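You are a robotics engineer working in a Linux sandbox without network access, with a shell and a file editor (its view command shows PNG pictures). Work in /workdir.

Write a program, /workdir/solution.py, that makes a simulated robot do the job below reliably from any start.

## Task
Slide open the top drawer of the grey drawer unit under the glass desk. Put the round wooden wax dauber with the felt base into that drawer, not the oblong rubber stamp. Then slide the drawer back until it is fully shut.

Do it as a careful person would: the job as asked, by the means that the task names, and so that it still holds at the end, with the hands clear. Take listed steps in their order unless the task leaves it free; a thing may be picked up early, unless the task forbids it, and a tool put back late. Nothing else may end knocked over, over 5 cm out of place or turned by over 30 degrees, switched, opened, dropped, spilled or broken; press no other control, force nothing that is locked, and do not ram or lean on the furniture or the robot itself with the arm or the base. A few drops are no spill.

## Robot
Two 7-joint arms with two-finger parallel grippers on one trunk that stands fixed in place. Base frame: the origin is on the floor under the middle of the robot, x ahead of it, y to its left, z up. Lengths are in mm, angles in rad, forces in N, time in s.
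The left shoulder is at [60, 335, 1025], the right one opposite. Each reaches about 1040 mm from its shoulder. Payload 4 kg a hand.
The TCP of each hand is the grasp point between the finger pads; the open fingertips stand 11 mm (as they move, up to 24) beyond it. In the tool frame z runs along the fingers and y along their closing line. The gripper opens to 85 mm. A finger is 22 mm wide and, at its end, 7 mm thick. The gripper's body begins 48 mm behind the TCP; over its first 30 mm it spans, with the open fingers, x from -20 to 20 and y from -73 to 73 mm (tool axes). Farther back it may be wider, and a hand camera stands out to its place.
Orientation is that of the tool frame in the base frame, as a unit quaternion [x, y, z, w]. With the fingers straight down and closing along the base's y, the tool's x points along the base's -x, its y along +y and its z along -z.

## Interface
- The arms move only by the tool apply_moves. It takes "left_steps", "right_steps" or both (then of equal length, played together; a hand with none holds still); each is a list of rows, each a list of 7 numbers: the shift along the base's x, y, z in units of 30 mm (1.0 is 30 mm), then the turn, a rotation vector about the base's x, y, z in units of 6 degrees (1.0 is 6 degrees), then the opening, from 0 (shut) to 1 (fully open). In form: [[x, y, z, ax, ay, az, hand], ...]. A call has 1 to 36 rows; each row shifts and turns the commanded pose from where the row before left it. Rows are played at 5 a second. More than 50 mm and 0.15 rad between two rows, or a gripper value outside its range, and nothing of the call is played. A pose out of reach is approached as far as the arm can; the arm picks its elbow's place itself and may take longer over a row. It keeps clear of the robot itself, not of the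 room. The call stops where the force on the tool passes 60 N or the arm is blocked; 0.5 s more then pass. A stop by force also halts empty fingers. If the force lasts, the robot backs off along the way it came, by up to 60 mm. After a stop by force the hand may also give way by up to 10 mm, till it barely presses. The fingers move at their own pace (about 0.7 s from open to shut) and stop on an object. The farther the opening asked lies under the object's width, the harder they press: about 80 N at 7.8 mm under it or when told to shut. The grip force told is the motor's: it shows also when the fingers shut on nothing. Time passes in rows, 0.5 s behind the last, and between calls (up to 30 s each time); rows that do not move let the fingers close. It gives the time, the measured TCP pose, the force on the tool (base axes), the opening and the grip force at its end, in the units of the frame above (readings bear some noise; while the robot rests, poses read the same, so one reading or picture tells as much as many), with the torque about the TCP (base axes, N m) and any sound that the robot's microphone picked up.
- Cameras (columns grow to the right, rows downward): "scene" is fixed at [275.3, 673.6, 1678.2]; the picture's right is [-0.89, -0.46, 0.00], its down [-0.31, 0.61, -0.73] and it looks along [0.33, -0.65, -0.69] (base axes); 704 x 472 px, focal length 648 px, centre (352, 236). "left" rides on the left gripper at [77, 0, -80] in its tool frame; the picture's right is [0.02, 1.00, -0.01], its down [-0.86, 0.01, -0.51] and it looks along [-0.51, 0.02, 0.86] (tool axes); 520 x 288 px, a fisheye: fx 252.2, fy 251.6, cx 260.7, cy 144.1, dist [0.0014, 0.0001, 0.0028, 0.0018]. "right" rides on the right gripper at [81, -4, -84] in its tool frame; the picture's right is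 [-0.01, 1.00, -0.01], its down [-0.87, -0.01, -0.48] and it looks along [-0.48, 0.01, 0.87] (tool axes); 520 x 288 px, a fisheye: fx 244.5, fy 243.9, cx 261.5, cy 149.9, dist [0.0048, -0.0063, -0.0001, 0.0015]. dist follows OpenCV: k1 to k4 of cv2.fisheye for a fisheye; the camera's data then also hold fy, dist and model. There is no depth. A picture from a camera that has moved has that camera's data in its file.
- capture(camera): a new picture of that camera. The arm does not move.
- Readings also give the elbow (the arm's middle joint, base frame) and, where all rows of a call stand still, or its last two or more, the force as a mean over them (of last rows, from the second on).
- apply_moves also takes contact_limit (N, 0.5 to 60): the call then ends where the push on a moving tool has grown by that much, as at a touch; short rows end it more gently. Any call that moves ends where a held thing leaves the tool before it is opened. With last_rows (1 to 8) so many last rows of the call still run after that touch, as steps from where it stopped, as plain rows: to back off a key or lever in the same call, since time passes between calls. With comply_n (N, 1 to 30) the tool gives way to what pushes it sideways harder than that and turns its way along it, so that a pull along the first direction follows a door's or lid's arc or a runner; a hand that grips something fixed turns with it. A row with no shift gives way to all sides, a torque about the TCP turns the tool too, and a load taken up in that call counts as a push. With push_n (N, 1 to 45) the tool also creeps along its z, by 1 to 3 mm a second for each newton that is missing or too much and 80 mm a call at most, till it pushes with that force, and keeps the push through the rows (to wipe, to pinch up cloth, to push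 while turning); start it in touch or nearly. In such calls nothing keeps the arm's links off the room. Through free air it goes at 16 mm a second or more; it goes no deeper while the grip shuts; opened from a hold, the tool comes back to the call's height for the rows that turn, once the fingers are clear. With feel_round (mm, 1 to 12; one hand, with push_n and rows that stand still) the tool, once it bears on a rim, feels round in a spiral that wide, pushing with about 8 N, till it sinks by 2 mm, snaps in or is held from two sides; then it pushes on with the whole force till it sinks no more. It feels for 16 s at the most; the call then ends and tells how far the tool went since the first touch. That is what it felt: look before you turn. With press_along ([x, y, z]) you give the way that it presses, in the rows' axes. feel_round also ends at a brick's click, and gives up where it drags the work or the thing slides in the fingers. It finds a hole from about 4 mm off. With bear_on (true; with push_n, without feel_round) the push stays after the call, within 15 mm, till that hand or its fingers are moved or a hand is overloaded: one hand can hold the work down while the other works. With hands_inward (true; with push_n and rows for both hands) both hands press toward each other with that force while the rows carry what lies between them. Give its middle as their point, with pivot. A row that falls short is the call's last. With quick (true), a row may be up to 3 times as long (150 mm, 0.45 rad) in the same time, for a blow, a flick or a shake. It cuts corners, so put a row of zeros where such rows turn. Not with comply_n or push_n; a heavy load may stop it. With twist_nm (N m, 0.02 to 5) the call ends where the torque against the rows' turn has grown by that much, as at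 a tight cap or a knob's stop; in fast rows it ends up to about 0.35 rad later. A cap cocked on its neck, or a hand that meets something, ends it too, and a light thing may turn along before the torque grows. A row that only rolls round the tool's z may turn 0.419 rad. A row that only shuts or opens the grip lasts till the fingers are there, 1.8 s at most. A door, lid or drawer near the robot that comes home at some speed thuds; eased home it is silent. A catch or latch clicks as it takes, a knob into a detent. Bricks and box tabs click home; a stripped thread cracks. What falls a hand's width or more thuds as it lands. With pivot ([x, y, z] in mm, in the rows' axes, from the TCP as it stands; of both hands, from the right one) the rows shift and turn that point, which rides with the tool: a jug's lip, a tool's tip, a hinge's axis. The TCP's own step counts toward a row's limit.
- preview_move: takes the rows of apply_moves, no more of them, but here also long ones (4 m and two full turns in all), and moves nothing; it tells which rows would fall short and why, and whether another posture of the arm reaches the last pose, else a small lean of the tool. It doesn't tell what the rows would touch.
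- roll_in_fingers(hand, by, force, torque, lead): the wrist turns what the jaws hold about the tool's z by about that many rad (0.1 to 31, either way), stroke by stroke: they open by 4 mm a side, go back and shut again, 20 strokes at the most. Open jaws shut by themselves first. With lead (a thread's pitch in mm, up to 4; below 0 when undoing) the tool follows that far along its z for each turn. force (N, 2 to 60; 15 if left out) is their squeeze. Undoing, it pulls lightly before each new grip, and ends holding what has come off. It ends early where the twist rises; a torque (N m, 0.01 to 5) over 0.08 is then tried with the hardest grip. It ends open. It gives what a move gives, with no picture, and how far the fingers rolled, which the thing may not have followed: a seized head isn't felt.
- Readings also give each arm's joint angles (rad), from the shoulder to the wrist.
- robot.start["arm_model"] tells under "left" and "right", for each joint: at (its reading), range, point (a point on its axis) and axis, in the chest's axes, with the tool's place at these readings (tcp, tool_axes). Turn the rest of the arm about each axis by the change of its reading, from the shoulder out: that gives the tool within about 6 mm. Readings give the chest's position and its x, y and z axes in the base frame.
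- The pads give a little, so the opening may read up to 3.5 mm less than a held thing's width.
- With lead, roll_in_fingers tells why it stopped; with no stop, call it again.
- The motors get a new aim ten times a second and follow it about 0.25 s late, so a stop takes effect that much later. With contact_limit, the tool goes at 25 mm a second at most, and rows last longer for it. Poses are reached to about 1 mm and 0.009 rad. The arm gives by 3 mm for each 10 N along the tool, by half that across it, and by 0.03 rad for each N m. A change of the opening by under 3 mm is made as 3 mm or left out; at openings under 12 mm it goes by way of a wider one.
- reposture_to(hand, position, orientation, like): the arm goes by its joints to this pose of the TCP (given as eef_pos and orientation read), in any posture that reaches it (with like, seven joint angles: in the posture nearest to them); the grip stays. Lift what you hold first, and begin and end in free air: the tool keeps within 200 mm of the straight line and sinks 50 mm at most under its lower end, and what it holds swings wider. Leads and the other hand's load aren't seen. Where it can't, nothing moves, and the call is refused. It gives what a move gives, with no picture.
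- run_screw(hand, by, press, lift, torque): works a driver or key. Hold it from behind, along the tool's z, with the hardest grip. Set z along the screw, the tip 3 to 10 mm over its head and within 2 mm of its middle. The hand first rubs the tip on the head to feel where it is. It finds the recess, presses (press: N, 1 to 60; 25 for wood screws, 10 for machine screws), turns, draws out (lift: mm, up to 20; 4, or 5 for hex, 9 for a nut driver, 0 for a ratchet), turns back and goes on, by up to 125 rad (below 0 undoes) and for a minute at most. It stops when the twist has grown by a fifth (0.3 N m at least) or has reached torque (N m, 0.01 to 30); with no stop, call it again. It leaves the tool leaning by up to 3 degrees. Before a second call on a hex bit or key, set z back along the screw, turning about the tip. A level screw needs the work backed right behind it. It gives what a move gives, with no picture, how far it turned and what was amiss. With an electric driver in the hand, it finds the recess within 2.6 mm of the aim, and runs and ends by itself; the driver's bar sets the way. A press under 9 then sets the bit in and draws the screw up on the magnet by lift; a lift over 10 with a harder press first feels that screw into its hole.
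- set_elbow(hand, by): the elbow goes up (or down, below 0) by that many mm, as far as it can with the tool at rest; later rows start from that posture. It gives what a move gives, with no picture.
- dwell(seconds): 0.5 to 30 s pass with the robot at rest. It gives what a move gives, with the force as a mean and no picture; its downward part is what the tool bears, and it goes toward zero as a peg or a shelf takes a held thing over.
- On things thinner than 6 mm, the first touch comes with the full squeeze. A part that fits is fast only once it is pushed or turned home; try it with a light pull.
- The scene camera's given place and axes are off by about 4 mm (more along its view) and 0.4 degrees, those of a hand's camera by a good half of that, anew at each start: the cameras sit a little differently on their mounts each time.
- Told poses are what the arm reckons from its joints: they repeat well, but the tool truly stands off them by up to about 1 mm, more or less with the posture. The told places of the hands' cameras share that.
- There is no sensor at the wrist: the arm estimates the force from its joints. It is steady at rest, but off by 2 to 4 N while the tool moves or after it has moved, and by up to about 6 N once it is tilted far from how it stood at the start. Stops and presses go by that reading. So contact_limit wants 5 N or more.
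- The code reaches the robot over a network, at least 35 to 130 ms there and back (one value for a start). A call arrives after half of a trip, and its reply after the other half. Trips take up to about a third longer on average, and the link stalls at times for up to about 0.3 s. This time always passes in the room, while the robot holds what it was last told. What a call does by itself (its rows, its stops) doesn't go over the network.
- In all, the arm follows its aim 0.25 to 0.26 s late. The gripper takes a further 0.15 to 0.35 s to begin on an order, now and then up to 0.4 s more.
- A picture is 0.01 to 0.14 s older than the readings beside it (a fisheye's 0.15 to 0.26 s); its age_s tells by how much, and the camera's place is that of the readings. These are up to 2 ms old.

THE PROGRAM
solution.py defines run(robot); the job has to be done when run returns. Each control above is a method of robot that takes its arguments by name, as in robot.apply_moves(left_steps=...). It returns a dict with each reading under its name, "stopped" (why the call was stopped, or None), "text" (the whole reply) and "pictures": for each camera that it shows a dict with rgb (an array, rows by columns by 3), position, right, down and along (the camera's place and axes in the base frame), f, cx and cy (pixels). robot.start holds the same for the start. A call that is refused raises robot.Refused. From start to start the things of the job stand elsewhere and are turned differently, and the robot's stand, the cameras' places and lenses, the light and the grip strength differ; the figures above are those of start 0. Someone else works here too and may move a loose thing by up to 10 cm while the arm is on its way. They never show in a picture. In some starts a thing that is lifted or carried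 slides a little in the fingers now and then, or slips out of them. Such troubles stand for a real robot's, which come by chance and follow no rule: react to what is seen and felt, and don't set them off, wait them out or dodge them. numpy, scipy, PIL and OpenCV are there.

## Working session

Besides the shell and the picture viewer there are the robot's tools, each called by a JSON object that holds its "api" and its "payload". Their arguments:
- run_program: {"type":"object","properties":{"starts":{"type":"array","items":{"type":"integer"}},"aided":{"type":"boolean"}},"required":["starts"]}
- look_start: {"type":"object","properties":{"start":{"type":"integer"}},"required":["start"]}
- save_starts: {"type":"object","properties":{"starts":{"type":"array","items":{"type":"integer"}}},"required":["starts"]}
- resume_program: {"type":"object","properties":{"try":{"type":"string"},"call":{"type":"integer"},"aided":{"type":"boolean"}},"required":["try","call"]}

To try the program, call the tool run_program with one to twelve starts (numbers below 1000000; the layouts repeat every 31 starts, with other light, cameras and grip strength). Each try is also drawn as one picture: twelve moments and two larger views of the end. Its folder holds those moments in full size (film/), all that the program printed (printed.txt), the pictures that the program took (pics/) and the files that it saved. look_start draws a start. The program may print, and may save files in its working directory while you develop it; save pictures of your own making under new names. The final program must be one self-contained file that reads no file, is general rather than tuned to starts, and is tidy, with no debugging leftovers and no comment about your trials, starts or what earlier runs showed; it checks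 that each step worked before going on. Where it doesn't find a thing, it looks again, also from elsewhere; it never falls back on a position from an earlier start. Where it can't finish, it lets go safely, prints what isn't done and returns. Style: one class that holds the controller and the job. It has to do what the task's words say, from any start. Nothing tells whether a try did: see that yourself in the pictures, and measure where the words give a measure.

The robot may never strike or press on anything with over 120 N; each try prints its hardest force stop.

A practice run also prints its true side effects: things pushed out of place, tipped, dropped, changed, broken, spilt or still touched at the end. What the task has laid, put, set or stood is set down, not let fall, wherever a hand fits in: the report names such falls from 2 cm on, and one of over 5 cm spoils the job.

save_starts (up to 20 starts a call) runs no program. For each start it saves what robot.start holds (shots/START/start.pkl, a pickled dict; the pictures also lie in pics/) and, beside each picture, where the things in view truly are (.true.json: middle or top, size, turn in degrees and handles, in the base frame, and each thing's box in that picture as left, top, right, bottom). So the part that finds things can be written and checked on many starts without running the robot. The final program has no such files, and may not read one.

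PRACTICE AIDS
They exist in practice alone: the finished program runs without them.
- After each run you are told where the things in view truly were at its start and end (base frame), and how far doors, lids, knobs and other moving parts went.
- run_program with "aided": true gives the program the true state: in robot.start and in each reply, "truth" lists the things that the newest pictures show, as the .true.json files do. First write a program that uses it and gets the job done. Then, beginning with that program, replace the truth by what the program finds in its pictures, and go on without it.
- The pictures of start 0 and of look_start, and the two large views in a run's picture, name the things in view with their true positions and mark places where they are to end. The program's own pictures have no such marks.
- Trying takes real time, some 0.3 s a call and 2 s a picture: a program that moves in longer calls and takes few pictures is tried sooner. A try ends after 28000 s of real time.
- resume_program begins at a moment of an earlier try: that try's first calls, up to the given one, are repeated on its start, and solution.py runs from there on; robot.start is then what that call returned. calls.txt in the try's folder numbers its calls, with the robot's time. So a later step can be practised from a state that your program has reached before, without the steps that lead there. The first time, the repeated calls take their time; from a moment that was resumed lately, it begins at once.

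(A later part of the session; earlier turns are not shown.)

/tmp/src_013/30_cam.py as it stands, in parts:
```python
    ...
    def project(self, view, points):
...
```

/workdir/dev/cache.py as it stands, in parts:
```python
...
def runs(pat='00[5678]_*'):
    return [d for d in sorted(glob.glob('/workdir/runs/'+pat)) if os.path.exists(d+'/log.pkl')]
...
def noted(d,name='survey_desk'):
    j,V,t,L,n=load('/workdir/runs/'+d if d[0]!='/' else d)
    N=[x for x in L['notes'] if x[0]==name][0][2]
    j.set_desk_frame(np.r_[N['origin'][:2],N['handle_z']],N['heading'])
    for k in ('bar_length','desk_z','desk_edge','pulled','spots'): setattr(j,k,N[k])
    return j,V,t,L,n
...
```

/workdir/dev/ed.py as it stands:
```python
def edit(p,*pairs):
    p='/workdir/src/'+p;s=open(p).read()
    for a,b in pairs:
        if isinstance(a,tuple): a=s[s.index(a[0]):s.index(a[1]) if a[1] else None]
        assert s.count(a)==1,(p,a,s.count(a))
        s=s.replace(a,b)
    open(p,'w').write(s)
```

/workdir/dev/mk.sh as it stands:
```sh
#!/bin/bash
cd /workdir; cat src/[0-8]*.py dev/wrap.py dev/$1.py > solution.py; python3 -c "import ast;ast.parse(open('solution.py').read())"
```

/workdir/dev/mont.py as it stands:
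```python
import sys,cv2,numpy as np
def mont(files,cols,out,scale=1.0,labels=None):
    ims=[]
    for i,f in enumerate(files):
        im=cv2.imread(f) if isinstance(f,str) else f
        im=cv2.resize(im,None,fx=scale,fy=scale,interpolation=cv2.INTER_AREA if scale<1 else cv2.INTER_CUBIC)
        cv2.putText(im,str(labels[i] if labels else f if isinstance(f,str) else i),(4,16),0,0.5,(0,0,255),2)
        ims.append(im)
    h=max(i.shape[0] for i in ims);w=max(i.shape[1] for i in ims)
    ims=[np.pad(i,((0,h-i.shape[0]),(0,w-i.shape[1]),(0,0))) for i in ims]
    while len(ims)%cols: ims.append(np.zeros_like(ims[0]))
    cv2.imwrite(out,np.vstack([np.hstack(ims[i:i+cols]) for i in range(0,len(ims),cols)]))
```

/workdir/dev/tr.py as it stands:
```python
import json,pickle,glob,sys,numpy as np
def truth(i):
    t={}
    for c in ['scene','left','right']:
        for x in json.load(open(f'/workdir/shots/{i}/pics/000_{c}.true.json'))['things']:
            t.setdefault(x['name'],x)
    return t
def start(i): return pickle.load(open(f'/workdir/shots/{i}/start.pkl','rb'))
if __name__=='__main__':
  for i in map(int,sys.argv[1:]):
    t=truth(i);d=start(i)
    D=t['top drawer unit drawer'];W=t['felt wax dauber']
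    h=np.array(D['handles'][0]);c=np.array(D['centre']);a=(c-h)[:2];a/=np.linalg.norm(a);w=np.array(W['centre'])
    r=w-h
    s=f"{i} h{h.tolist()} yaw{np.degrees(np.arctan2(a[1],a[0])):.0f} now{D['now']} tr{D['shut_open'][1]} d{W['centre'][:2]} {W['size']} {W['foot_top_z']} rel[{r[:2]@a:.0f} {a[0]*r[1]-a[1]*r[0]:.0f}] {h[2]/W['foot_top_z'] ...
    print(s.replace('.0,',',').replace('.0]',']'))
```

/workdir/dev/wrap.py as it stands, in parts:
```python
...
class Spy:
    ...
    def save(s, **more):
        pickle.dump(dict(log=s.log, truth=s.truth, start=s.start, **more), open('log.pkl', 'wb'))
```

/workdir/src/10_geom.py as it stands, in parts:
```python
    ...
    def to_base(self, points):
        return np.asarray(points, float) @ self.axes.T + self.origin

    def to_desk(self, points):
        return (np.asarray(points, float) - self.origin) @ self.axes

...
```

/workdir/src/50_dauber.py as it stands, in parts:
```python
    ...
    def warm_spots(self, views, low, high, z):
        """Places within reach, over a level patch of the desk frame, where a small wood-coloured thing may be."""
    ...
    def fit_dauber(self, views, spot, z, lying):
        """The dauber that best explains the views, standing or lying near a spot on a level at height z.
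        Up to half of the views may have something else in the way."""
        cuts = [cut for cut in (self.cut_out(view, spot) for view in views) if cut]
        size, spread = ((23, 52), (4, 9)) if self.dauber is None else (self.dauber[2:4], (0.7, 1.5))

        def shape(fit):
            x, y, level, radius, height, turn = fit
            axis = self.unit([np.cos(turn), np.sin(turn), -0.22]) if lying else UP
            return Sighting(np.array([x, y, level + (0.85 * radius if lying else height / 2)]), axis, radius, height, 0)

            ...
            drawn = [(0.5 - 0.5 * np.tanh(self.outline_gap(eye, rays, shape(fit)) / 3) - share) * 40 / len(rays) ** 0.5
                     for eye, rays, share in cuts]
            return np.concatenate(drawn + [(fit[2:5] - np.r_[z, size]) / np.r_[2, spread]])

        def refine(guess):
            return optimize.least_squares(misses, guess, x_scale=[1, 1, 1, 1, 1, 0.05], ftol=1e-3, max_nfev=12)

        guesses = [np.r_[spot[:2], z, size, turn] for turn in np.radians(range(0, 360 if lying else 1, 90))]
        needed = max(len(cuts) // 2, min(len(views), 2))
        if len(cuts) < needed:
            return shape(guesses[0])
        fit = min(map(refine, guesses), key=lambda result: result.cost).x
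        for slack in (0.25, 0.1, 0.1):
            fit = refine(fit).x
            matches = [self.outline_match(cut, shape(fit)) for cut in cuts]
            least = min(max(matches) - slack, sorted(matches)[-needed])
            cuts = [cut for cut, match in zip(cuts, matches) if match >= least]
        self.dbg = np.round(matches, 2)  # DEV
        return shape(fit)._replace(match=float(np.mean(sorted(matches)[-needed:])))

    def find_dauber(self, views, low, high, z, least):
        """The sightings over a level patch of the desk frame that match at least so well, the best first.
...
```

```bash
cd /workdir && cat src/70_drawer.py src/75_carry.py
```

```text
    # ------------------------------------------------------------------ working the drawer

    def plan_stroke(self, hand, goal):
        """The roomiest way to hold the handle while the drawer slides to the goal:
        its clearance, the postures to begin from and the tool's axes."""
        pitch, roll, slant = np.array(list(itertools.product(range(25, 61, 5), (-90, 90), range(-30, 31, 10)))).T
        tools = self.tool_axes(self.heading, pitch, roll) @ Rotation.from_euler("y", slant, degrees=True).as_matrix()
        here, there = self.to_base([(-self.pulled, 0, self.handle_z), (-goal, 0, self.handle_z)])
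        fingers = tools[:, :, 2]
        joints, index = self.postures(hand, here - HANDLE_STANDOFF * fingers, tools, range(-60, 61, 20))
        if not len(joints):
            return -np.inf, None, None
        route = np.stack([here + 0 * fingers, there + 0 * fingers, there - HANDLE_RELEASE * fingers], 1)
        paths, able = self.follow(hand, joints, route[index], np.repeat(tools[index, None], 3, 1))
        pulled, self.pulled = self.pulled, min(self.pulled, goal)
        room = np.where(able, self.clearance(hand, paths, HANDLE_OPENING, fingers=False).min(1), -np.inf)
        self.pulled = pulled
        merit = (np.minimum(room, 28) - 0.15 * np.abs(slant[index]) - 2 * np.linalg.norm(joints - self.joints(hand), axis=1)
                 + 20 * np.minimum(self.joint_margin(hand, paths).min(1), 0.5))
        best = np.argmax(merit)
        return room[best], joints[[best]], tools[index[best]]

    def take_handle(self, hand, tool):
        """Grips the middle of the top handle; tells whether the bar is between the fingers."""
        self.grip(hand, HANDLE_OPENING)
        bar, fingers = self.to_base((-self.pulled, 0, self.handle_z)), tool[:, 2]
        if self.glide(hand, bar - 4 * fingers, tool, 4, contact_limit=10):
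            self.glide(hand, self.pose(hand)[0] - 7 * fingers, tool, 4)
        if 6 < self.grip(hand, 0, comply_n=8) < 20:
            return True
        self.release_handle(hand)
        return False

    def release_handle(self, hand):
        self.grip(hand, HANDLE_OPENING)
        place, tool = self.pose(hand)
        self.glide(hand, place - HANDLE_RELEASE * tool[:, 2], step=12)
        self.grip(hand, FULL_OPENING)

    def draw(self, hand, goal, step, **options):
        """Moves the held handle along the runners, softly at both ends, and keeps count of the travel."""
        before, way = self.pose(hand)[0], self.axes[:, 0] if self.runners is None else self.runners
        count = int(abs(self.pulled - goal) / step) + 4
        pace = np.minimum(np.minimum(np.arange(count), np.arange(count)[::-1]) + 1, 5)
        rows = np.outer(pace / pace.sum() * (self.pulled - goal) / 30, np.r_[way, 0, 0, 0])
        stopped = self.play(hand, rows, **options)
        moved = (self.pose(hand)[0] - before) * [1, 1, 0]
        self.pulled -= moved @ way
        if moved @ way < -150 and self.width(hand) > 6:
            self.runners = self.unit(-moved)
        return stopped

    def ease_home(self, hand):
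        """Pushes the held drawer against its stop; tells whether that was felt where it is shut."""
        for push in (16, 24, 36, 48):
            before = self.pulled
            self.draw(hand, min(self.pulled, 0) - 20, 1.5, contact_limit=push)
            if self.width(hand) < 6:
                return False
            if before - self.pulled < 1.5 and self.pulled < (2 if push < 48 else 10):
                return True
        return False

    def stroke(self, goal):
        """Takes the handle and slides the drawer as far toward the goal as one hold allows;
        tells whether it got there."""
        for hand, least, part in itertools.product(self.handle_hands(), (12, 4), (1, 0.92, 0.7, 0.5, 0.3)):
            self.park(self.other(hand))
            stop = self.pulled + part * (goal - self.pulled)
            if part < 1 and min(abs(stop - self.pulled), stop) < 40:
                continue
            room, joints, tool = self.plan_stroke(hand, stop)
            if room > least and self.travel(hand, joints):
                break
        else:
            return False
        print('STROKE', hand, round(self.pulled), 'stop', round(stop), 'room', round(room), tool[:, 2] @ self.axes)  # DEV
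        if not self.take_handle(hand, tool):
            self.find_drawer()
            return False
        if max(self.pulled, stop) > 18:
            self.draw(hand, max(stop, 18), 12, comply_n=7)
        held = self.width(hand) > 6
        done = held and part == 1 and (self.ease_home(hand) if goal == 0 else self.pulled > goal - 15)
        self.release_handle(hand)
        if not held:
            self.find_drawer()
        return done

    def handle_hands(self):
        return self.hands_near((-200, 0, self.handle_z))

    def look_into_drawer(self, b=0.0):
        middle = (self.desk_edge - self.pulled) / 2
        eye, target = (min(middle - 70, -200), b, self.handle_z + 400), (middle - 20, 0, self.handle_z)
        return self.look(self.handle_hands(), eye, target) or self.look(self.handle_hands(), eye, target, (90, 180, -90))

    def find_drawer(self):
        """Looks down on the drawer until a view agrees with the count of its travel, or two views with
        each other, which then corrects the count; returns that view."""
        earlier = []
        for b in (0, 70, -70, 0):
            for view in self.look_into_drawer(b):
                seen = self.seen_pulled(view)
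                print('PULLED', seen, round(self.pulled, 1), self.dbg)  # DEV
                if seen is None:
                    continue
                if any(abs(seen - other) < 10 for other in earlier):
                    self.pulled = max(seen, 0)
                if abs(max(seen, 0) - self.pulled) < 15:
                    return view
                earlier.append(seen)
        raise self.Stuck("the top drawer's handle isn't to be seen")

    def bare_spots(self, view):
        """Places on the floor of the open drawer, as a and b, with nothing else close by."""
        a, b = np.arange(60 - self.pulled, self.desk_edge + 40, 3), np.arange(-150, 151, 3)
        points = self.grid(a, b, [FLOOR_LEVEL * self.handle_z])[:, :, 0]
        pixels = self.project(view, points)
        light, warmth, seen = (self.sample(view[name], pixels) for name in ("light", "warmth", "open"))
        bare = (ndimage.gaussian_gradient_magnitude(light, 1) < 0.05) & (seen > 0.5)
        bare &= np.abs(ndimage.gaussian_filter(warmth, 1) - np.median(warmth)) < 0.25
        space = 3 * ndimage.distance_transform_edt(bare)
        space[(a < 110 - self.pulled) | (a > self.desk_edge - 55)] = 0
        space[:, np.abs(b) > 90] = 0
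        if space.max() < 28:
            raise self.Stuck("there is no room in the drawer")
        return self.to_desk(points[space >= min(55, space.max() - 8)])[:, :2]

    # ------------------------------------------------------------------ moving the dauber

    def grasp_point(self, tools):
        """Where the TCP holds the dauber: at the knob; if it lies, across its base or by both its ends."""
        middle, axis, radius, height, _ = self.dauber
        closing = tools[..., 1]
        if axis[2] > 0.9:
            return middle + 0 * closing + UP * max(0.33 * height, 25 - 0.2 * height)
        across = np.abs(closing @ axis[:, None]) < 0.7
        return middle + UP * (27 - 0.85 * radius) - 0.3 * height * across * axis * [1, 1, 0]

    def grasp_opening(self):
        _, axis, radius, height, _ = self.dauber
        return min(28 + (1.44 * radius if axis[2] > 0.9 else max(2 * radius, height)), FULL_OPENING)

    def grasp_faults(self, tools):
        """What speaks against each grasp: other things close to its fingertips, or a slanting hold."""
        tips = self.grasp_point(tools) + 8 * tools[..., 2]
        aside = (self.grasp_opening() / 2 + 4) * tools[..., 1]
        crowding = np.clip(20 - self.clutter_distance([tips + aside, tips - aside]).min(0), 0, 30)
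        slant = np.degrees(np.arcsin(np.abs(tools[..., 1] @ self.unit(self.dauber.axis * [1, 1, 0])).clip(0, 1)))
        return crowding + 0.04 * np.minimum(slant, 1.5 * (90 - slant)) ** 2

    def plan_grasps(self, hand):
        """Good postures from which to close in on the dauber, along the fingers or more steeply,
        with their heading, pitch and roll."""
        angles = np.array(list(itertools.product(range(0, 360, 4), (90, 82, 74, 68, *range(62, 19, -3)), (0, 180))))
        tools = self.tool_axes(*angles.T)
        places = self.grasp_point(tools)
        joints, index = self.postures(hand, places, tools, (-25, 0, 25))
        if not len(joints):
            return joints, angles[index]
        room = self.clearance(hand, joints, self.grasp_opening(), fingers=False)
        merit = np.minimum(room, 30) + 0.15 * angles[index, 1] - 0.5 * self.grasp_faults(tools[index])
        best = np.argsort(self.random.normal(0, 4, len(merit)) - merit)[:160]
        joints, index = joints[best], index[best]
        ways = tools[index, :, 2]
        ways[:, :2] *= self.random.uniform(0.15, 1, (len(ways), 1))
        paths, able = self.follow(hand, joints, (places[index] - HOVER * self.unit(ways))[:, None], tools[index, None])
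        able &= self.clearance(hand, paths, self.grasp_opening(), fingers=False).min(1) > -5
        return paths[able, -1], angles[index[able]]

    def draft_routes(self, angles, traits):
        """For each grasp, and eleven numbers from 0 to 1, a route of poses that keeps the dauber level:
        the grasp, up, over the desk to its edge, over a bare spot in the drawer, and down onto that."""
        rise, back, via_a, via_b, gate_b, spot_a, spot_b, end, side, *parts = traits.T
        heading, pitch, roll = angles.T
        here = self.to_desk(self.grasp_point(self.tool_axes(heading, pitch, roll)))
        lift = 35 + 300 * rise ** 2
        fingers = self.tool_axes(heading - self.heading, pitch)[:, :, 2]
        lifted = here + lift[:, None] * (UP - (back / np.sin(np.radians(pitch)))[:, None] * fingers * [1, 1, 0])
        gate = np.column_stack([0 * lift + self.desk_edge + 20, 200 * gate_b - 100, lifted[:, 2]])
        via = lifted + np.column_stack([1.4 * via_a - 0.4, 1.2 * via_b - 0.2, lift]) * (gate - lifted)
        for place in (lifted, via):
            place[:, 0] = np.maximum(place[:, 0], np.minimum(here[:, 0], self.desk_edge + 30))
        wish = self.spots.min(0) + np.column_stack([spot_a, spot_b]) * np.ptp(self.spots, axis=0)
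        over = np.column_stack([self.spots[distance.cdist(wish, self.spots).argmin(1)], lifted[:, 2]])
        down = over - np.outer(lift + self.desk_z - FLOOR_LEVEL * self.handle_z, UP)
        turn = (self.heading + 30 + 120 * end - heading) % 180
        turn -= 180 * (turn > 30 + 120 * side)
        parts = [0, 0, *np.clip(1.5 * np.sort(parts, 0) - 0.3, 0, 1), 1, 1]
        tools = np.stack([self.tool_axes(heading + part * turn, pitch, roll) for part in parts], 1)
        return self.to_base(np.stack([here, lifted, via, gate, over, down], 1)), tools

    def rate_routes(self, hand, joints, places, tools):
        """The merit of each route and the least room along it. Stretches on which the dauber hangs high,
        over other things, or near an edge with no drawer under it, count as longer."""
        paths, able = self.follow(hand, joints, places, tools, 8)
        merit, least = np.full((2, len(joints)), -np.inf)
        self.dbg = np.zeros((len(joints), 4))  # DEV
        if able.any():
            paths, places, tools = paths[able], places[able], tools[able]
            room = self.clearance(hand, paths, self.grasp_opening(), fingers=False)
            load = self.forward(hand, paths[:, 12:])[0][:, :, 7] + self.dauber.middle - places[:, :1]
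            at_grasp, in_drawer = room[:, :12].min(1), room[:, -8:].min(1)
            on_way = np.minimum(room[:, 12:-8].min(1), self.clutter_distance(load).min(1) - 30)
            under = self.to_desk(load) * [1, 1, 0] + (self.desk_z + 80) * UP
            brink = np.clip(1 - (under[..., 0] - self.desk_edge) / 120, 0, 1) * (np.abs(under[..., 1]) > 110)
            height = np.clip((load[..., 2] - self.desk_z - 60) / 120, 0, 1)
            exposed = brink + height + (self.clutter_distance(self.to_base(under)) < 20)
            length = (np.linalg.norm(np.diff(load, axis=1), axis=2) * (1 + 1.5 * exposed[:, 1:])).sum(1)
            rooms = np.array([at_grasp, on_way, in_drawer])
            least[able] = rooms.min(0)
            merit[able] = ((2 * np.minimum(rooms, 15) + 0.5 * np.minimum(rooms, 35)).sum(0) - 15 * tools[:, 0, 2, 2]
                           + 30 * np.minimum(self.joint_margin(hand, paths).min(1), 0.5)
                           - 0.035 * length - np.linalg.norm(np.diff(paths, axis=1), axis=2).sum(1))
            self.dbg = np.zeros((len(joints), 4)); self.dbg[able] = np.c_[at_grasp, on_way, in_drawer, self.joint_margin(hand, paths).min(1)]  # DEV
        return merit, least

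    def plan_transfer(self, hand):
        """The best way for this hand to take the dauber into the drawer, bred from random ones, or None."""
        joints, angles = self.plan_grasps(hand)
        if not len(joints):
            return None
        grasps, traits = np.arange(1500) % len(joints), self.random.uniform(size=(1500, 11))
        for spread in (0.2, 0.15, 0.1, 0.06, 0):
            places, tools = self.draft_routes(angles[grasps], traits)
            merit, room = self.rate_routes(hand, joints[grasps], places, tools)
            merit -= self.grasp_faults(tools[:, 0])
            order = np.argsort(-merit)
            best, parents = order[0], np.resize(order[:30], 300)
            plan = Transfer(merit[best], room[best], hand, joints[grasps[[best]]], places[best], tools[best])
            if spread in (0.2, 0): print('PLAN', hand, len(joints), np.isfinite(merit).sum(), 'merit %.0f' % merit[best], self.dbg[best], angles[grasps[best]], np.degrees(np.arctan2(*(tools[best, -1, :, 1] @ self.axes)[1::-1])).round(), self.to_desk(places[best]).round().astype(int).tolist()[:5] if np.isfinite(merit[best]) and not spread else '')  # DEV
            grasps, traits = grasps[parents], traits[parents]
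            traits[30:] = np.clip(traits[30:] + self.random.normal(0, spread, (270, 11)), 0, 1)
        return plan

    def choose_transfer(self):
        """Plans with both hands; the faintest signs of glassware and the widest allowances count
        as long as they leave a way."""
        for faintest, allowance, least in ((0.13, 1, 5), (0.13, 1, 0), (0.13, 0.6, 0), (0.18, 0.6, 0),
                                           (0.18, 0.3, -5), (0.3, 0.3, -5)):
            self.map_clutter(self.survey, faintest, allowance)
            print('TIER', faintest, allowance, least)  # DEV
            plans = [plan for plan in map(self.plan_transfer, HANDS) if plan and plan.room >= least]
            if plans:
                return max(plans, key=lambda plan: plan.merit)
        raise self.Stuck("there is no free way from the dauber to the drawer")

    def take_dauber(self, plan):
        """Closes in on the dauber, looking at it on the way, and grips it; tells whether it is held."""
        hand, tool = plan.hand, plan.tools[0]
        hover = self.pose(hand)[0]
        way = self.unit(plan.places[0] - hover)
        self.grip(hand, self.grasp_opening())
        for gap in (45, 0, None):
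            seen = self.fit_dauber([self.capture(hand)], self.dauber.middle, self.desk_z, self.dauber.axis[2] < 0.9)
            print('CLOSE', round(seen.match, 2), (seen.middle - self.dauber.middle) @ tool)  # DEV
            if seen.match < 0.7 or np.linalg.norm(seen.middle - self.dauber.middle) > (12 if gap is None else 20):
                break
            if gap is None:
                if 0.6 * self.dauber.radius < self.grip(hand, 0) < self.grasp_opening() - 8:
                    return True
                self.grip(hand, self.grasp_opening())
                break
            self.dauber = self.dauber._replace(middle=seen.middle)
            if self.glide(hand, self.grasp_point(tool) - gap * way, tool, 5, contact_limit=10):
                break
        self.glide(hand, hover, tool, 15)
        return False

    def holds(self, hand):
        return self.width(hand) > 0.5 * self.dauber.radius

    def carry(self, plan, trail):
        """Takes the held dauber to just above the drawer's floor, adding the poses that it passes to the
        trail; tells whether it arrived."""
        hand, places = plan.hand, plan.places.copy()
        places[1] += self.pose(hand)[0] - places[0]
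        places[-1] += 35 * UP
        for place, tool, step in zip(places[1:], plan.tools[1:], (8, 18, 18, 18, 18)):
            stopped = self.glide(hand, place, tool, step)
            if stopped or not self.holds(hand) or np.linalg.norm(self.pose(hand)[0] - place) > 25:
                return False
            trail.append(self.pose(hand))
        return True

    def set_down(self, hand, depth):
        """Lowers the hand by up to that much until its load is borne; tells whether that was felt."""
        goal = self.pose(hand)[0] - depth * UP
        for _ in range(4):
            before = self.pose(hand)[0]
            stopped = self.glide(hand, goal, step=2.5, contact_limit=6)
            if not stopped or not self.holds(hand):
                return False
            if before[2] - self.pose(hand)[0][2] < 3:
                return True
        return False

    def put_back(self, hand, trail):
        """Returns the held dauber along its trail and leaves it where it was taken from."""
        (place, tool), *way = trail
        for pose in [*reversed(way), (place + 15 * UP, tool)]:
            self.glide(hand, *pose, 12)
        self.set_down(hand, self.pose(hand)[0][2] - place[2] + 10)
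        self.grip(hand, self.grasp_opening())
        self.glide(hand, self.pose(hand)[0] - HOVER * tool[:, 2], step=10)

    def let_go(self, hand):
        """Opens the fingers and draws them straight up, out of the drawer if they are in it."""
        self.grip(hand, self.grasp_opening())
        place = self.pose(hand)[0]
        self.glide(hand, place + 30 * UP, step=10)
        if place[2] < self.desk_z - 30:
            self.glide(hand, place + (self.desk_z - place[2]) * UP)

    def fell_into_drawer(self):
        """Looks into the drawer's corners from above and from the front; tells whether the dauber is there."""
        floor, views = FLOOR_LEVEL * self.handle_z, self.look_into_drawer()
        for b in (90, -90):
            views += self.look(self.handle_hands(), (40 - self.pulled, b, floor + 300), (-90, 0, floor))
        return bool(views and self.find_dauber(views, (60 - self.pulled, -190), (120, 190), floor, 0.7))
```

```bash
cd /workdir && cat src/80_job.py dev/wrap.py dev/full.py dev/cache.py; ls runs
```

```text
    # ------------------------------------------------------------------ the job

    def get_bearings(self):
        """Finds the drawer unit and the desk top, and then the top handle exactly."""
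        turns = [25, -50, 25]
        while not self.find_handles(self.overview):
            if not turns:
                raise self.Stuck("the drawer unit isn't to be seen")
            turn = Rotation.from_euler("z", turns.pop(), degrees=True).as_matrix()
            for hand in HANDS:
                place, tool = self.pose(hand)
                self.glide(hand, place + [-20, 40 * np.sign(self.arms[hand]["shoulder"][1]), 20], turn @ tool)
            self.overview += [self.capture(camera) for camera in ("scene", *HANDS)]
        self.desk_z, self.desk_edge = 1.56 * self.handle_z, -70.0
        self.overview += self.look_down(50, 150)
        for b in (420, 0, 280):
            self.overview += self.look_down(50, b)
            if self.measure_desk(self.overview):
                return self.locate_handle()
        raise self.Stuck("the desk top isn't to be seen")

    def locate_handle(self):
        """Measures the top handle from close by, from above and from the front."""
        close, rolls = [], (-90, 90, 180)
        for b in (0, 60, -60, 0):
            close += self.look(self.handle_hands(), (-250, b, self.handle_z + 230), (-25, 0, self.handle_z), rolls)
            close += self.look(self.handle_hands(), (-215, b, self.handle_z), (0, 0, self.handle_z - 15), rolls)
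            if self.measure_handles(close) and self.measure_desk(self.overview):
                return
            self.pulled = 0.0
            self.find_handles(self.overview + close)
            self.measure_desk(self.overview)
        raise self.Stuck("the top drawer's handle isn't to be made out")

    def open_drawer(self):
        goal = OPEN_REACH - self.desk_edge
        for _ in range(5):
            self.stroke(goal)
            if self.pulled > 0.9 * goal:
                break
            if self.pulled < 25:
                self.locate_handle()
        view = self.find_drawer()
        if self.pulled < 0.7 * goal:
            raise self.Stuck("the drawer doesn't come out far enough")
        self.spots = self.bare_spots(view)

    def transfer_dauber(self):
        """One go at taking the surveyed dauber into the drawer: "stowed", "missed" or "lost"."""
        self.stand_clear()
        plan = self.choose_transfer()
        hand = plan.hand
        if not (self.travel(hand, plan.joints) and self.take_dauber(plan)):
            return "missed"
        trail = [self.pose(hand)]
        borne = self.carry(plan, trail) and self.set_down(hand, 75)
        if self.holds(hand) and not borne:
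            self.put_back(hand, trail)
            return "missed"
        place = self.pose(hand)[0]
        self.let_go(hand)
        views = self.look_into_drawer() if borne else []
        floor = self.desk_z + place[2] - trail[0][0][2]
        return "stowed" if views and self.find_dauber_near(views, place, 60, 0.6, floor) else "lost"

    def stow_dauber(self):
        outcome = "missed"
        for _ in range(8):
            if not self.survey_desk(FRONT_STATIONS):
                if outcome == "lost" and self.fell_into_drawer():
                    return
                if not (self.survey_desk(OTHER_STATIONS) or self.survey_desk(FRONT_STATIONS + OTHER_STATIONS[:2])):
                    raise self.Stuck("the dauber isn't to be seen")
            outcome = self.transfer_dauber()
            print('OUTCOME', outcome)  # DEV
            if outcome == "stowed":
                return
        raise self.Stuck("the dauber can't be kept in the fingers")

    def shut_drawer(self):
        for _ in range(6):
            if self.stroke(0):
                self.find_drawer()
                if self.pulled < 10:
                    return
        raise self.Stuck("the drawer doesn't go home")

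    def stand_clear(self):
        for hand in HANDS:
            self.park(hand)

    def attempt(self, step, otherwise_left):
        try:
            step()
        except (self.Stuck, self.robot.Refused) as trouble:
            print(f"Not done: {otherwise_left} ({trouble}).")
            return False
        return True

    def run(self):
        everything = "opening the drawer, putting the dauber into it and shutting it"
        if not self.attempt(self.get_bearings, everything):
            return
        if self.attempt(self.open_drawer, "opening the drawer and putting the dauber into it"):
            self.attempt(self.stow_dauber, "putting the dauber into the drawer")
        if self.pulled > 2:
            self.attempt(self.shut_drawer, "shutting the drawer")
        self.attempt(self.stand_clear, "drawing the arms back")


import pickle, time
np.set_printoptions(precision=2, suppress=True, linewidth=200)
class Spy:
    def __init__(s, robot):
        s.r = robot; s.start = robot.start; s.Refused = robot.Refused; s.log = []; s.truth = {}; s.n = 0; s.tag = ''
        s.st = dict(robot.start); s.take(robot.start)
    def take(s, r):
        for x in r.get('truth') or []: s.truth[x['name']] = x
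    def __getattr__(s, name):
        f = getattr(s.r, name)
        def g(**k):
            s.n += 1
            try: r = f(**k)
            except s.r.Refused as e:
                print('   #', s.n, name, 'REFUSED', e); raise
            old = dict(s.st); s.take(r); s.st.update(r)
            if name == 'capture':
                s.log.append((s.tag, s.n, k['camera'], dict(r['pictures'][k['camera']]), {a: b for a, b in s.st.items() if a not in ('pictures', 'text')}))
            elif name in ('apply_moves', 'reposture_to'):
                h = k.get('hand') or ('left' if 'left_steps' in k else 'right')
                ex = 'dq %.2f of %.2f in %.1f' % (np.abs(np.array(k['like']) - r[h + '_joint angles']).max(), np.abs(np.array(old[h + '_joint angles']) - r[h + '_joint angles']).max(), r['t'] - old['t']) if 'like' in k else 'n%d' % len(k[h + '_steps'])
                extra = [l for l in r['text'].split('\n') if not l.startswith(('left', 'right', 'chest', 't:', 'stop'))]
                print('   #', s.n, name[:5], h, r['t'], ex, r[h + '_eef_pos'], 'F', r[h + '_contact_force'], 'w', r[h + '_grip_width'], 'el', np.round(r[h + '_elbow']), (r['stopped'] or '')[:90], extra or '')
            return r
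        return g
    def save(s, **more):
        pickle.dump(dict(log=s.log, truth=s.truth, start=s.start, **more), open('log.pkl', 'wb'))

def run(robot):
    r = Spy(robot); j = DauberJob(r); notes = []
    def tag(name, t=None):
        f = getattr(j, name)
        def g(*a, **k):
            old = r.tag; r.tag = t or name; print('>>', name, r.n)
            try: return f(*a, **k)
            finally:
                r.tag = old
                notes.append((name, r.n, {k: getattr(j, k) for k in ('origin', 'heading', 'handle_z', 'bar_length', 'desk_z', 'desk_edge', 'pulled', 'spots')}, j.dauber and tuple(j.dauber)))
        setattr(j, name, g)
    tag('get_bearings'); tag('survey_desk', 'survey'); tag('find_drawer', 'inside'); tag('take_dauber', 'take'); tag('carry'); tag('set_down'); tag('fell_into_drawer', 'fell'); tag('transfer_dauber', 'verify'); tag('shut_drawer')
    try: j.run()
    finally: r.save(notes=notes); print('END', r.st['t']); print(' ' * 3000)
from off import *
import os
def runs(pat='00[5678]_*'):
    return [d for d in sorted(glob.glob('/workdir/runs/'+pat)) if os.path.exists(d+'/log.pkl')]
def ready(d):
    j,V,t,L,n=load(d)
    H,hd=true_handle(t); j.set_desk_frame(H,hd); j.desk_z=t['felt wax dauber']['foot_top_z'][0]; j.desk_edge=-40
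    return j,V,t,L,n
def noted(d,name='survey_desk'):
    j,V,t,L,n=load('/workdir/runs/'+d if d[0]!='/' else d)
    N=[x for x in L['notes'] if x[0]==name][0][2]
    j.set_desk_frame(np.r_[N['origin'][:2],N['handle_z']],N['heading'])
    for k in ('bar_length','desk_z','desk_edge','pulled','spots'): setattr(j,k,N[k])
    return j,V,t,L,n
def at_plan(d,k=0):
    j,V,t,L,n=noted(d);N=L['notes'];idx=[i for i,x in enumerate(N) if x[0]=='survey_desk' and x[3]][k]
    hi=N[idx][1];lo=N[idx-1][1]
    for key in ('desk_z','desk_edge','pulled','spots'): setattr(j,key,N[idx][2][key])
    j.dauber=Sighting(*N[idx][3]);j.survey=[v for v in V if lo<v['n']<=hi]
    j.state['left_joint angles']=[1.45,.13,1.35,1.23,-.13,1.79,1.7];j.state['right_joint angles']=[-1.452, 0.134, -1.346, 1.23, 0.127, 1.789, 1.719]
    return j,V,t,L,n
003_start0
004_start20
004_start9
005_start13
005_start20
005_start24
005_start9
006_start1
006_start10
006_start20
007_start1
007_start10
007_start12
007_start22
007_start26
007_start4
008_start0
008_start12
008_start19
008_start21
008_start23
008_start24
008_start26
008_start29
008_start30
008_start6
008_start8
008_start9
009_start0
009_start24
009_start4
009_start9
010_start1
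010_start10
010_start20
010_start21
010_start22
010_start26
010_start4
010_start9
011_start64
011_start65
011_start67
011_start69
011_start73
011_start76
011_start77
011_start78
011_start79
011_start80
011_start87
011_start89
013_start101
013_start1013
013_start1014
013_start105
013_start106
013_start64
013_start65
013_start90
013_start91
013_start92
013_start93
013_start99
014_start105
014_start106
014_start69
014_start73
014_start76
014_start77
014_start89
014_start91
```

```bash
cd /workdir/dev && cat off.py && cat > t_77.py <<'E'
from cache import *
j,V,t,L,n=noted('014_start77')
N=L['notes']
print([(x[0],x[1]) for x in N])
print([(v['n'],v['camera']) for v in V if 'n' in v])
idx=[i for i,x in enumerate(N) if x[0]=='survey_desk'][0]
hi=N[idx][1];lo=N[idx-1][1]
views=[v for v in V if lo<v['n']<=hi]
print(len(views), t['felt wax dauber'])
j.dauber=None
f=j.find_dauber(views,(j.desk_edge-10,-400),(520,950),j.desk_z,0.5)
print(j.to_desk(j.warm_spots(views,(j.desk_edge-10,-400),(520,950),j.desk_z)).round())
E
python3 t_77.py
```

```text
import sys,glob,pickle,time;sys.path.insert(0,'/workdir/dev')
from tr import *
from mont import *
exec(''.join(open(f).read() for f in sorted(glob.glob('/workdir/src/[0-8]*.py'))))
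np.set_printoptions(precision=2,suppress=True,linewidth=220)
class Rb: pass
def job(st):
    r=Rb();r.start=st;return DauberJob(r)
def true_handle(t):
    D=t['top drawer unit drawer'];H=np.array(D['handles'][0]);a=np.array(D['centre'])-H
    return H,np.degrees(np.arctan2(a[1],a[0]))
def load(d):
    L=pickle.load(open(d+'/log.pkl','rb'));j=job(L['start']);n=int(d.rstrip('/').split('start')[-1]);t=truth(n%31)
    for x in L['start'].get('truth') or []: t[x['name']]=x
    V=[dict(j.prepare(c,p),tag='start',n=0) for c,p in L['start']['pictures'].items()]
    for tag,k,c,p,st in L['log']:
        j.state.update(st);V.append(dict(j.prepare(c,p),tag=tag,n=k,st=st))
    return j,V,t,L,n
[('get_bearings', 15), ('find_drawer', 27), ('survey_desk', 36), ('survey_desk', 59), ('take_dauber', 69), ('transfer_dauber', 69), ('survey_desk', 85), ('take_dauber', 99), ('carry', 103), ('transfer_dauber', 105), ('survey_desk', 124), ('take_dauber', 137), ('carry', 142), ('set_down', 144), ('transfer_dauber', 149), ('find_drawer', 162), ('shut_drawer', 162)]
[(0, 'scene'), (0, 'right'), (0, 'left'), (3, 'left'), (5, 'left'), (12, 'right'), (15, 'right'), (27, 'right'), (32, 'left'), (34, 'left'), (36, 'left'), (38, 'left'), (40, 'left'), (44, 'right'), (48, 'left'), (51, 'left'), (55, 'left'), (59, 'left'), (66, 'left'), (68, 'left'), (72, 'left'), (74, 'left'), (76, 'left'), (79, 'left'), (82, 'left'), (85, 'left'), (94, 'right'), (96, 'right'), (98, 'right'), (110, 'left'), (112, 'left'), (114, 'left'), (118, 'left'), (121, 'left'), (124, 'left'), (132, 'right'), (134, 'right'), (136, 'right'), (149, 'right'), (162, 'right')]
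3 {'name': 'felt wax dauber', 'centre': [744.0, 106.0, 851.0], 'size': [47.0, 47.0, 53.0], 'yaw': -164.0, 'tilt': 0, 'foot_top_z': [824.0, 877.0]}
SEEN 3 []
[[ 270.  340.  856.]
 [ 314.  360.  856.]
 [ 138.   80.  856.]
 [ -82.  528.  856.]
 [ -82.  872.  856.]
 [ -82.  836.  856.]
 [ -26.  228.  856.]
 [ -82.  776.  856.]
 [ -82. -236.  856.]
 [ -82.  620.  856.]
 [ -82.  -68.  856.]
 [ -82.  340.  856.]
 [ -82.  -20.  856.]
 [ 230. -136.  856.]]
```

```bash
cd /workdir/dev && cat mont.py && cat >> t_77.py <<'E'
print(j.desk_z,j.desk_edge, j.to_desk(t['felt wax dauber']['centre']))
spot=j.to_base((-26,228,856))
s=j.fit_dauber(views,spot,j.desk_z,False);print(s,j.to_desk(s.middle),j.dbg)
from PIL import Image
ims=[]
for v in views:
    p=j.project(v,spot).round().astype(int); print(p)
    ims.append(np.array(Image.fromarray(np.asarray(v['rgb'])).resize((780,432))))
Image.fromarray(np.vstack(ims)).save('o.png')
E
python3 t_77.py | tail -6
```

```text
import sys,cv2,numpy as np
def mont(files,cols,out,scale=1.0,labels=None):
    ims=[]
    for i,f in enumerate(files):
        im=cv2.imread(f) if isinstance(f,str) else f
        im=cv2.resize(im,None,fx=scale,fy=scale,interpolation=cv2.INTER_AREA if scale<1 else cv2.INTER_CUBIC)
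        cv2.putText(im,str(labels[i] if labels else f if isinstance(f,str) else i),(4,16),0,0.5,(0,0,255),2)
        ims.append(im)
    h=max(i.shape[0] for i in ims);w=max(i.shape[1] for i in ims)
    ims=[np.pad(i,((0,h-i.shape[0]),(0,w-i.shape[1]),(0,0))) for i in ims]
    while len(ims)%cols: ims.append(np.zeros_like(ims[0]))
    cv2.imwrite(out,np.vstack([np.hstack(ims[i:i+cols]) for i in range(0,len(ims),cols)]))
 [ 230. -136.  856.]]
831.3115109915423 -72.0 [-25.4  227.14 851.  ]
Sighting(middle=array([743.39, 106.86, 857.31]), axis=array([0., 0., 1.]), radius=np.float64(23.0), height=np.float64(52.0), match=0) [-26.   228.   857.31] [0.81 0.86]
[160 225]
[273 205]
[394 205]
```

View /workdir/dev/o.png

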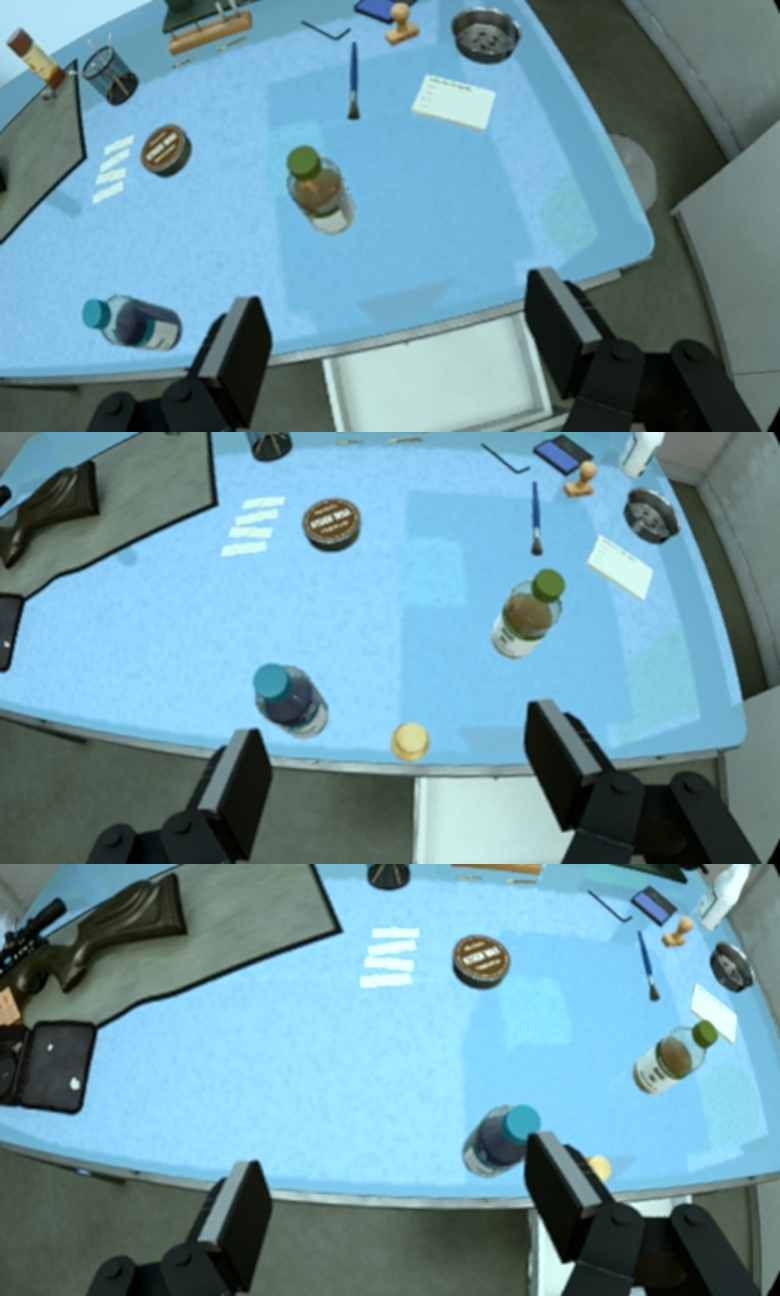

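```bash
cd /workdir/dev && python3 - <<'E'
from ed import edit
edit('50_dauber.py',
("""        needed = max(len(cuts) // 2, min(len(views), 2))
        if len(cuts) < needed:
            return shape(guesses[0])
""","""        if not cuts:
            return shape(guesses[0])
        needed = max(len(cuts) // 2, min(len(cuts), 2))
        trust = 0.85 if len(cuts) == 1 < len(views) else 1.0
"""),
("match=float(np.mean(sorted(matches)[-needed:])))","match=trust * float(np.mean(sorted(matches)[-needed:])))"),
("Up to half of the views may have something else in the way.","Up to half of the views may have something else in the way; one view out of several counts for less."))
E
python3 t_77.py | grep -E 'SEEN|Sighting'
cat > t_sv.py <<'E'
from cache import *
import io,contextlib
from multiprocessing import Pool
def one(d):
    try: j,V,t,L,n=noted(d)
    except Exception as e: return d+' '+str(e)
    N=L['notes'];out=[os.path.basename(d)]
    idx=[i for i,x in enumerate(N) if x[0]=='survey_desk'][0]
    hi=N[idx][1];lo=N[idx-1][1]
    views=[v for v in V if lo<v['n']<=hi][:3]
    j.dauber=None
    with contextlib.redirect_stdout(io.StringIO()):
        f=j.find_dauber(views,(j.desk_edge-10,-400),(520,950),j.desk_z,0.7)
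    final=[x[3] for x in N if x[3]]
    tr=final[0][0] if final else np.zeros(3)
    return ' '.join(out+['%s %.2f%s'%('OK' if np.linalg.norm(s.middle-tr)<25 else 'x',s.match,'L'*int(s.axis[2]<.9)) for s in f])
if __name__=='__main__':
    with Pool(4) as p:
        for r in p.imap(one,runs('01[134]_*')): print(r)
E
nproc; time python3 t_sv.py
```

```text
SEEN 3 [([-27.0, 228.0, 856.0], '', 0.84)]
Sighting(middle=array([742.71, 106.51, 855.47]), axis=array([0., 0., 1.]), radius=np.float64(21.79885407090005), height=np.float64(48.39855545996841), match=0.8442176870748299) [-26.68 227.66 855.47] [0.99]
2
011_start64 OK 0.99
/workdir/runs/011_start65 list index out of range
011_start67 OK 0.99
011_start69 OK 0.98
011_start73 OK 0.97
011_start76 OK 0.98
011_start77 OK 0.98
011_start78 OK 0.98
011_start79 OK 0.98
011_start80 OK 0.98
011_start87 OK 0.99
011_start89 OK 0.99
013_start101 OK 0.97
013_start1013 OK 0.98
013_start1014 OK 0.97
013_start106 OK 0.96
013_start64 OK 0.98
013_start65 OK 0.95
013_start90 OK 0.98
013_start91 OK 0.96
013_start92 OK 0.98
013_start93 OK 0.97 x 0.74
013_start99 OK 0.98
014_start105 OK 0.98
014_start106 OK 0.98
014_start69 OK 0.98
014_start73 OK 0.97
014_start76 OK 0.98
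014_start77 OK 0.84
014_start89 OK 0.99
014_start91 OK 0.97
real	2m22.330s
user	4m39.230s
sys	0m2.704s
```

```bash
cd /workdir && bash dev/mk.sh full && tail -5 solution.py
```

```text
                notes.append((name, r.n, {k: getattr(j, k) for k in ('origin', 'heading', 'handle_z', 'bar_length', 'desk_z', 'desk_edge', 'pulled', 'spots')}, j.dauber and tuple(j.dauber)))
        setattr(j, name, g)
    tag('get_bearings'); tag('survey_desk', 'survey'); tag('find_drawer', 'inside'); tag('take_dauber', 'take'); tag('carry'); tag('set_down'); tag('fell_into_drawer', 'fell'); tag('transfer_dauber', 'verify'); tag('shut_drawer')
    try: j.run()
    finally: r.save(notes=notes); print('END', r.st['t']); print(' ' * 3000)
```

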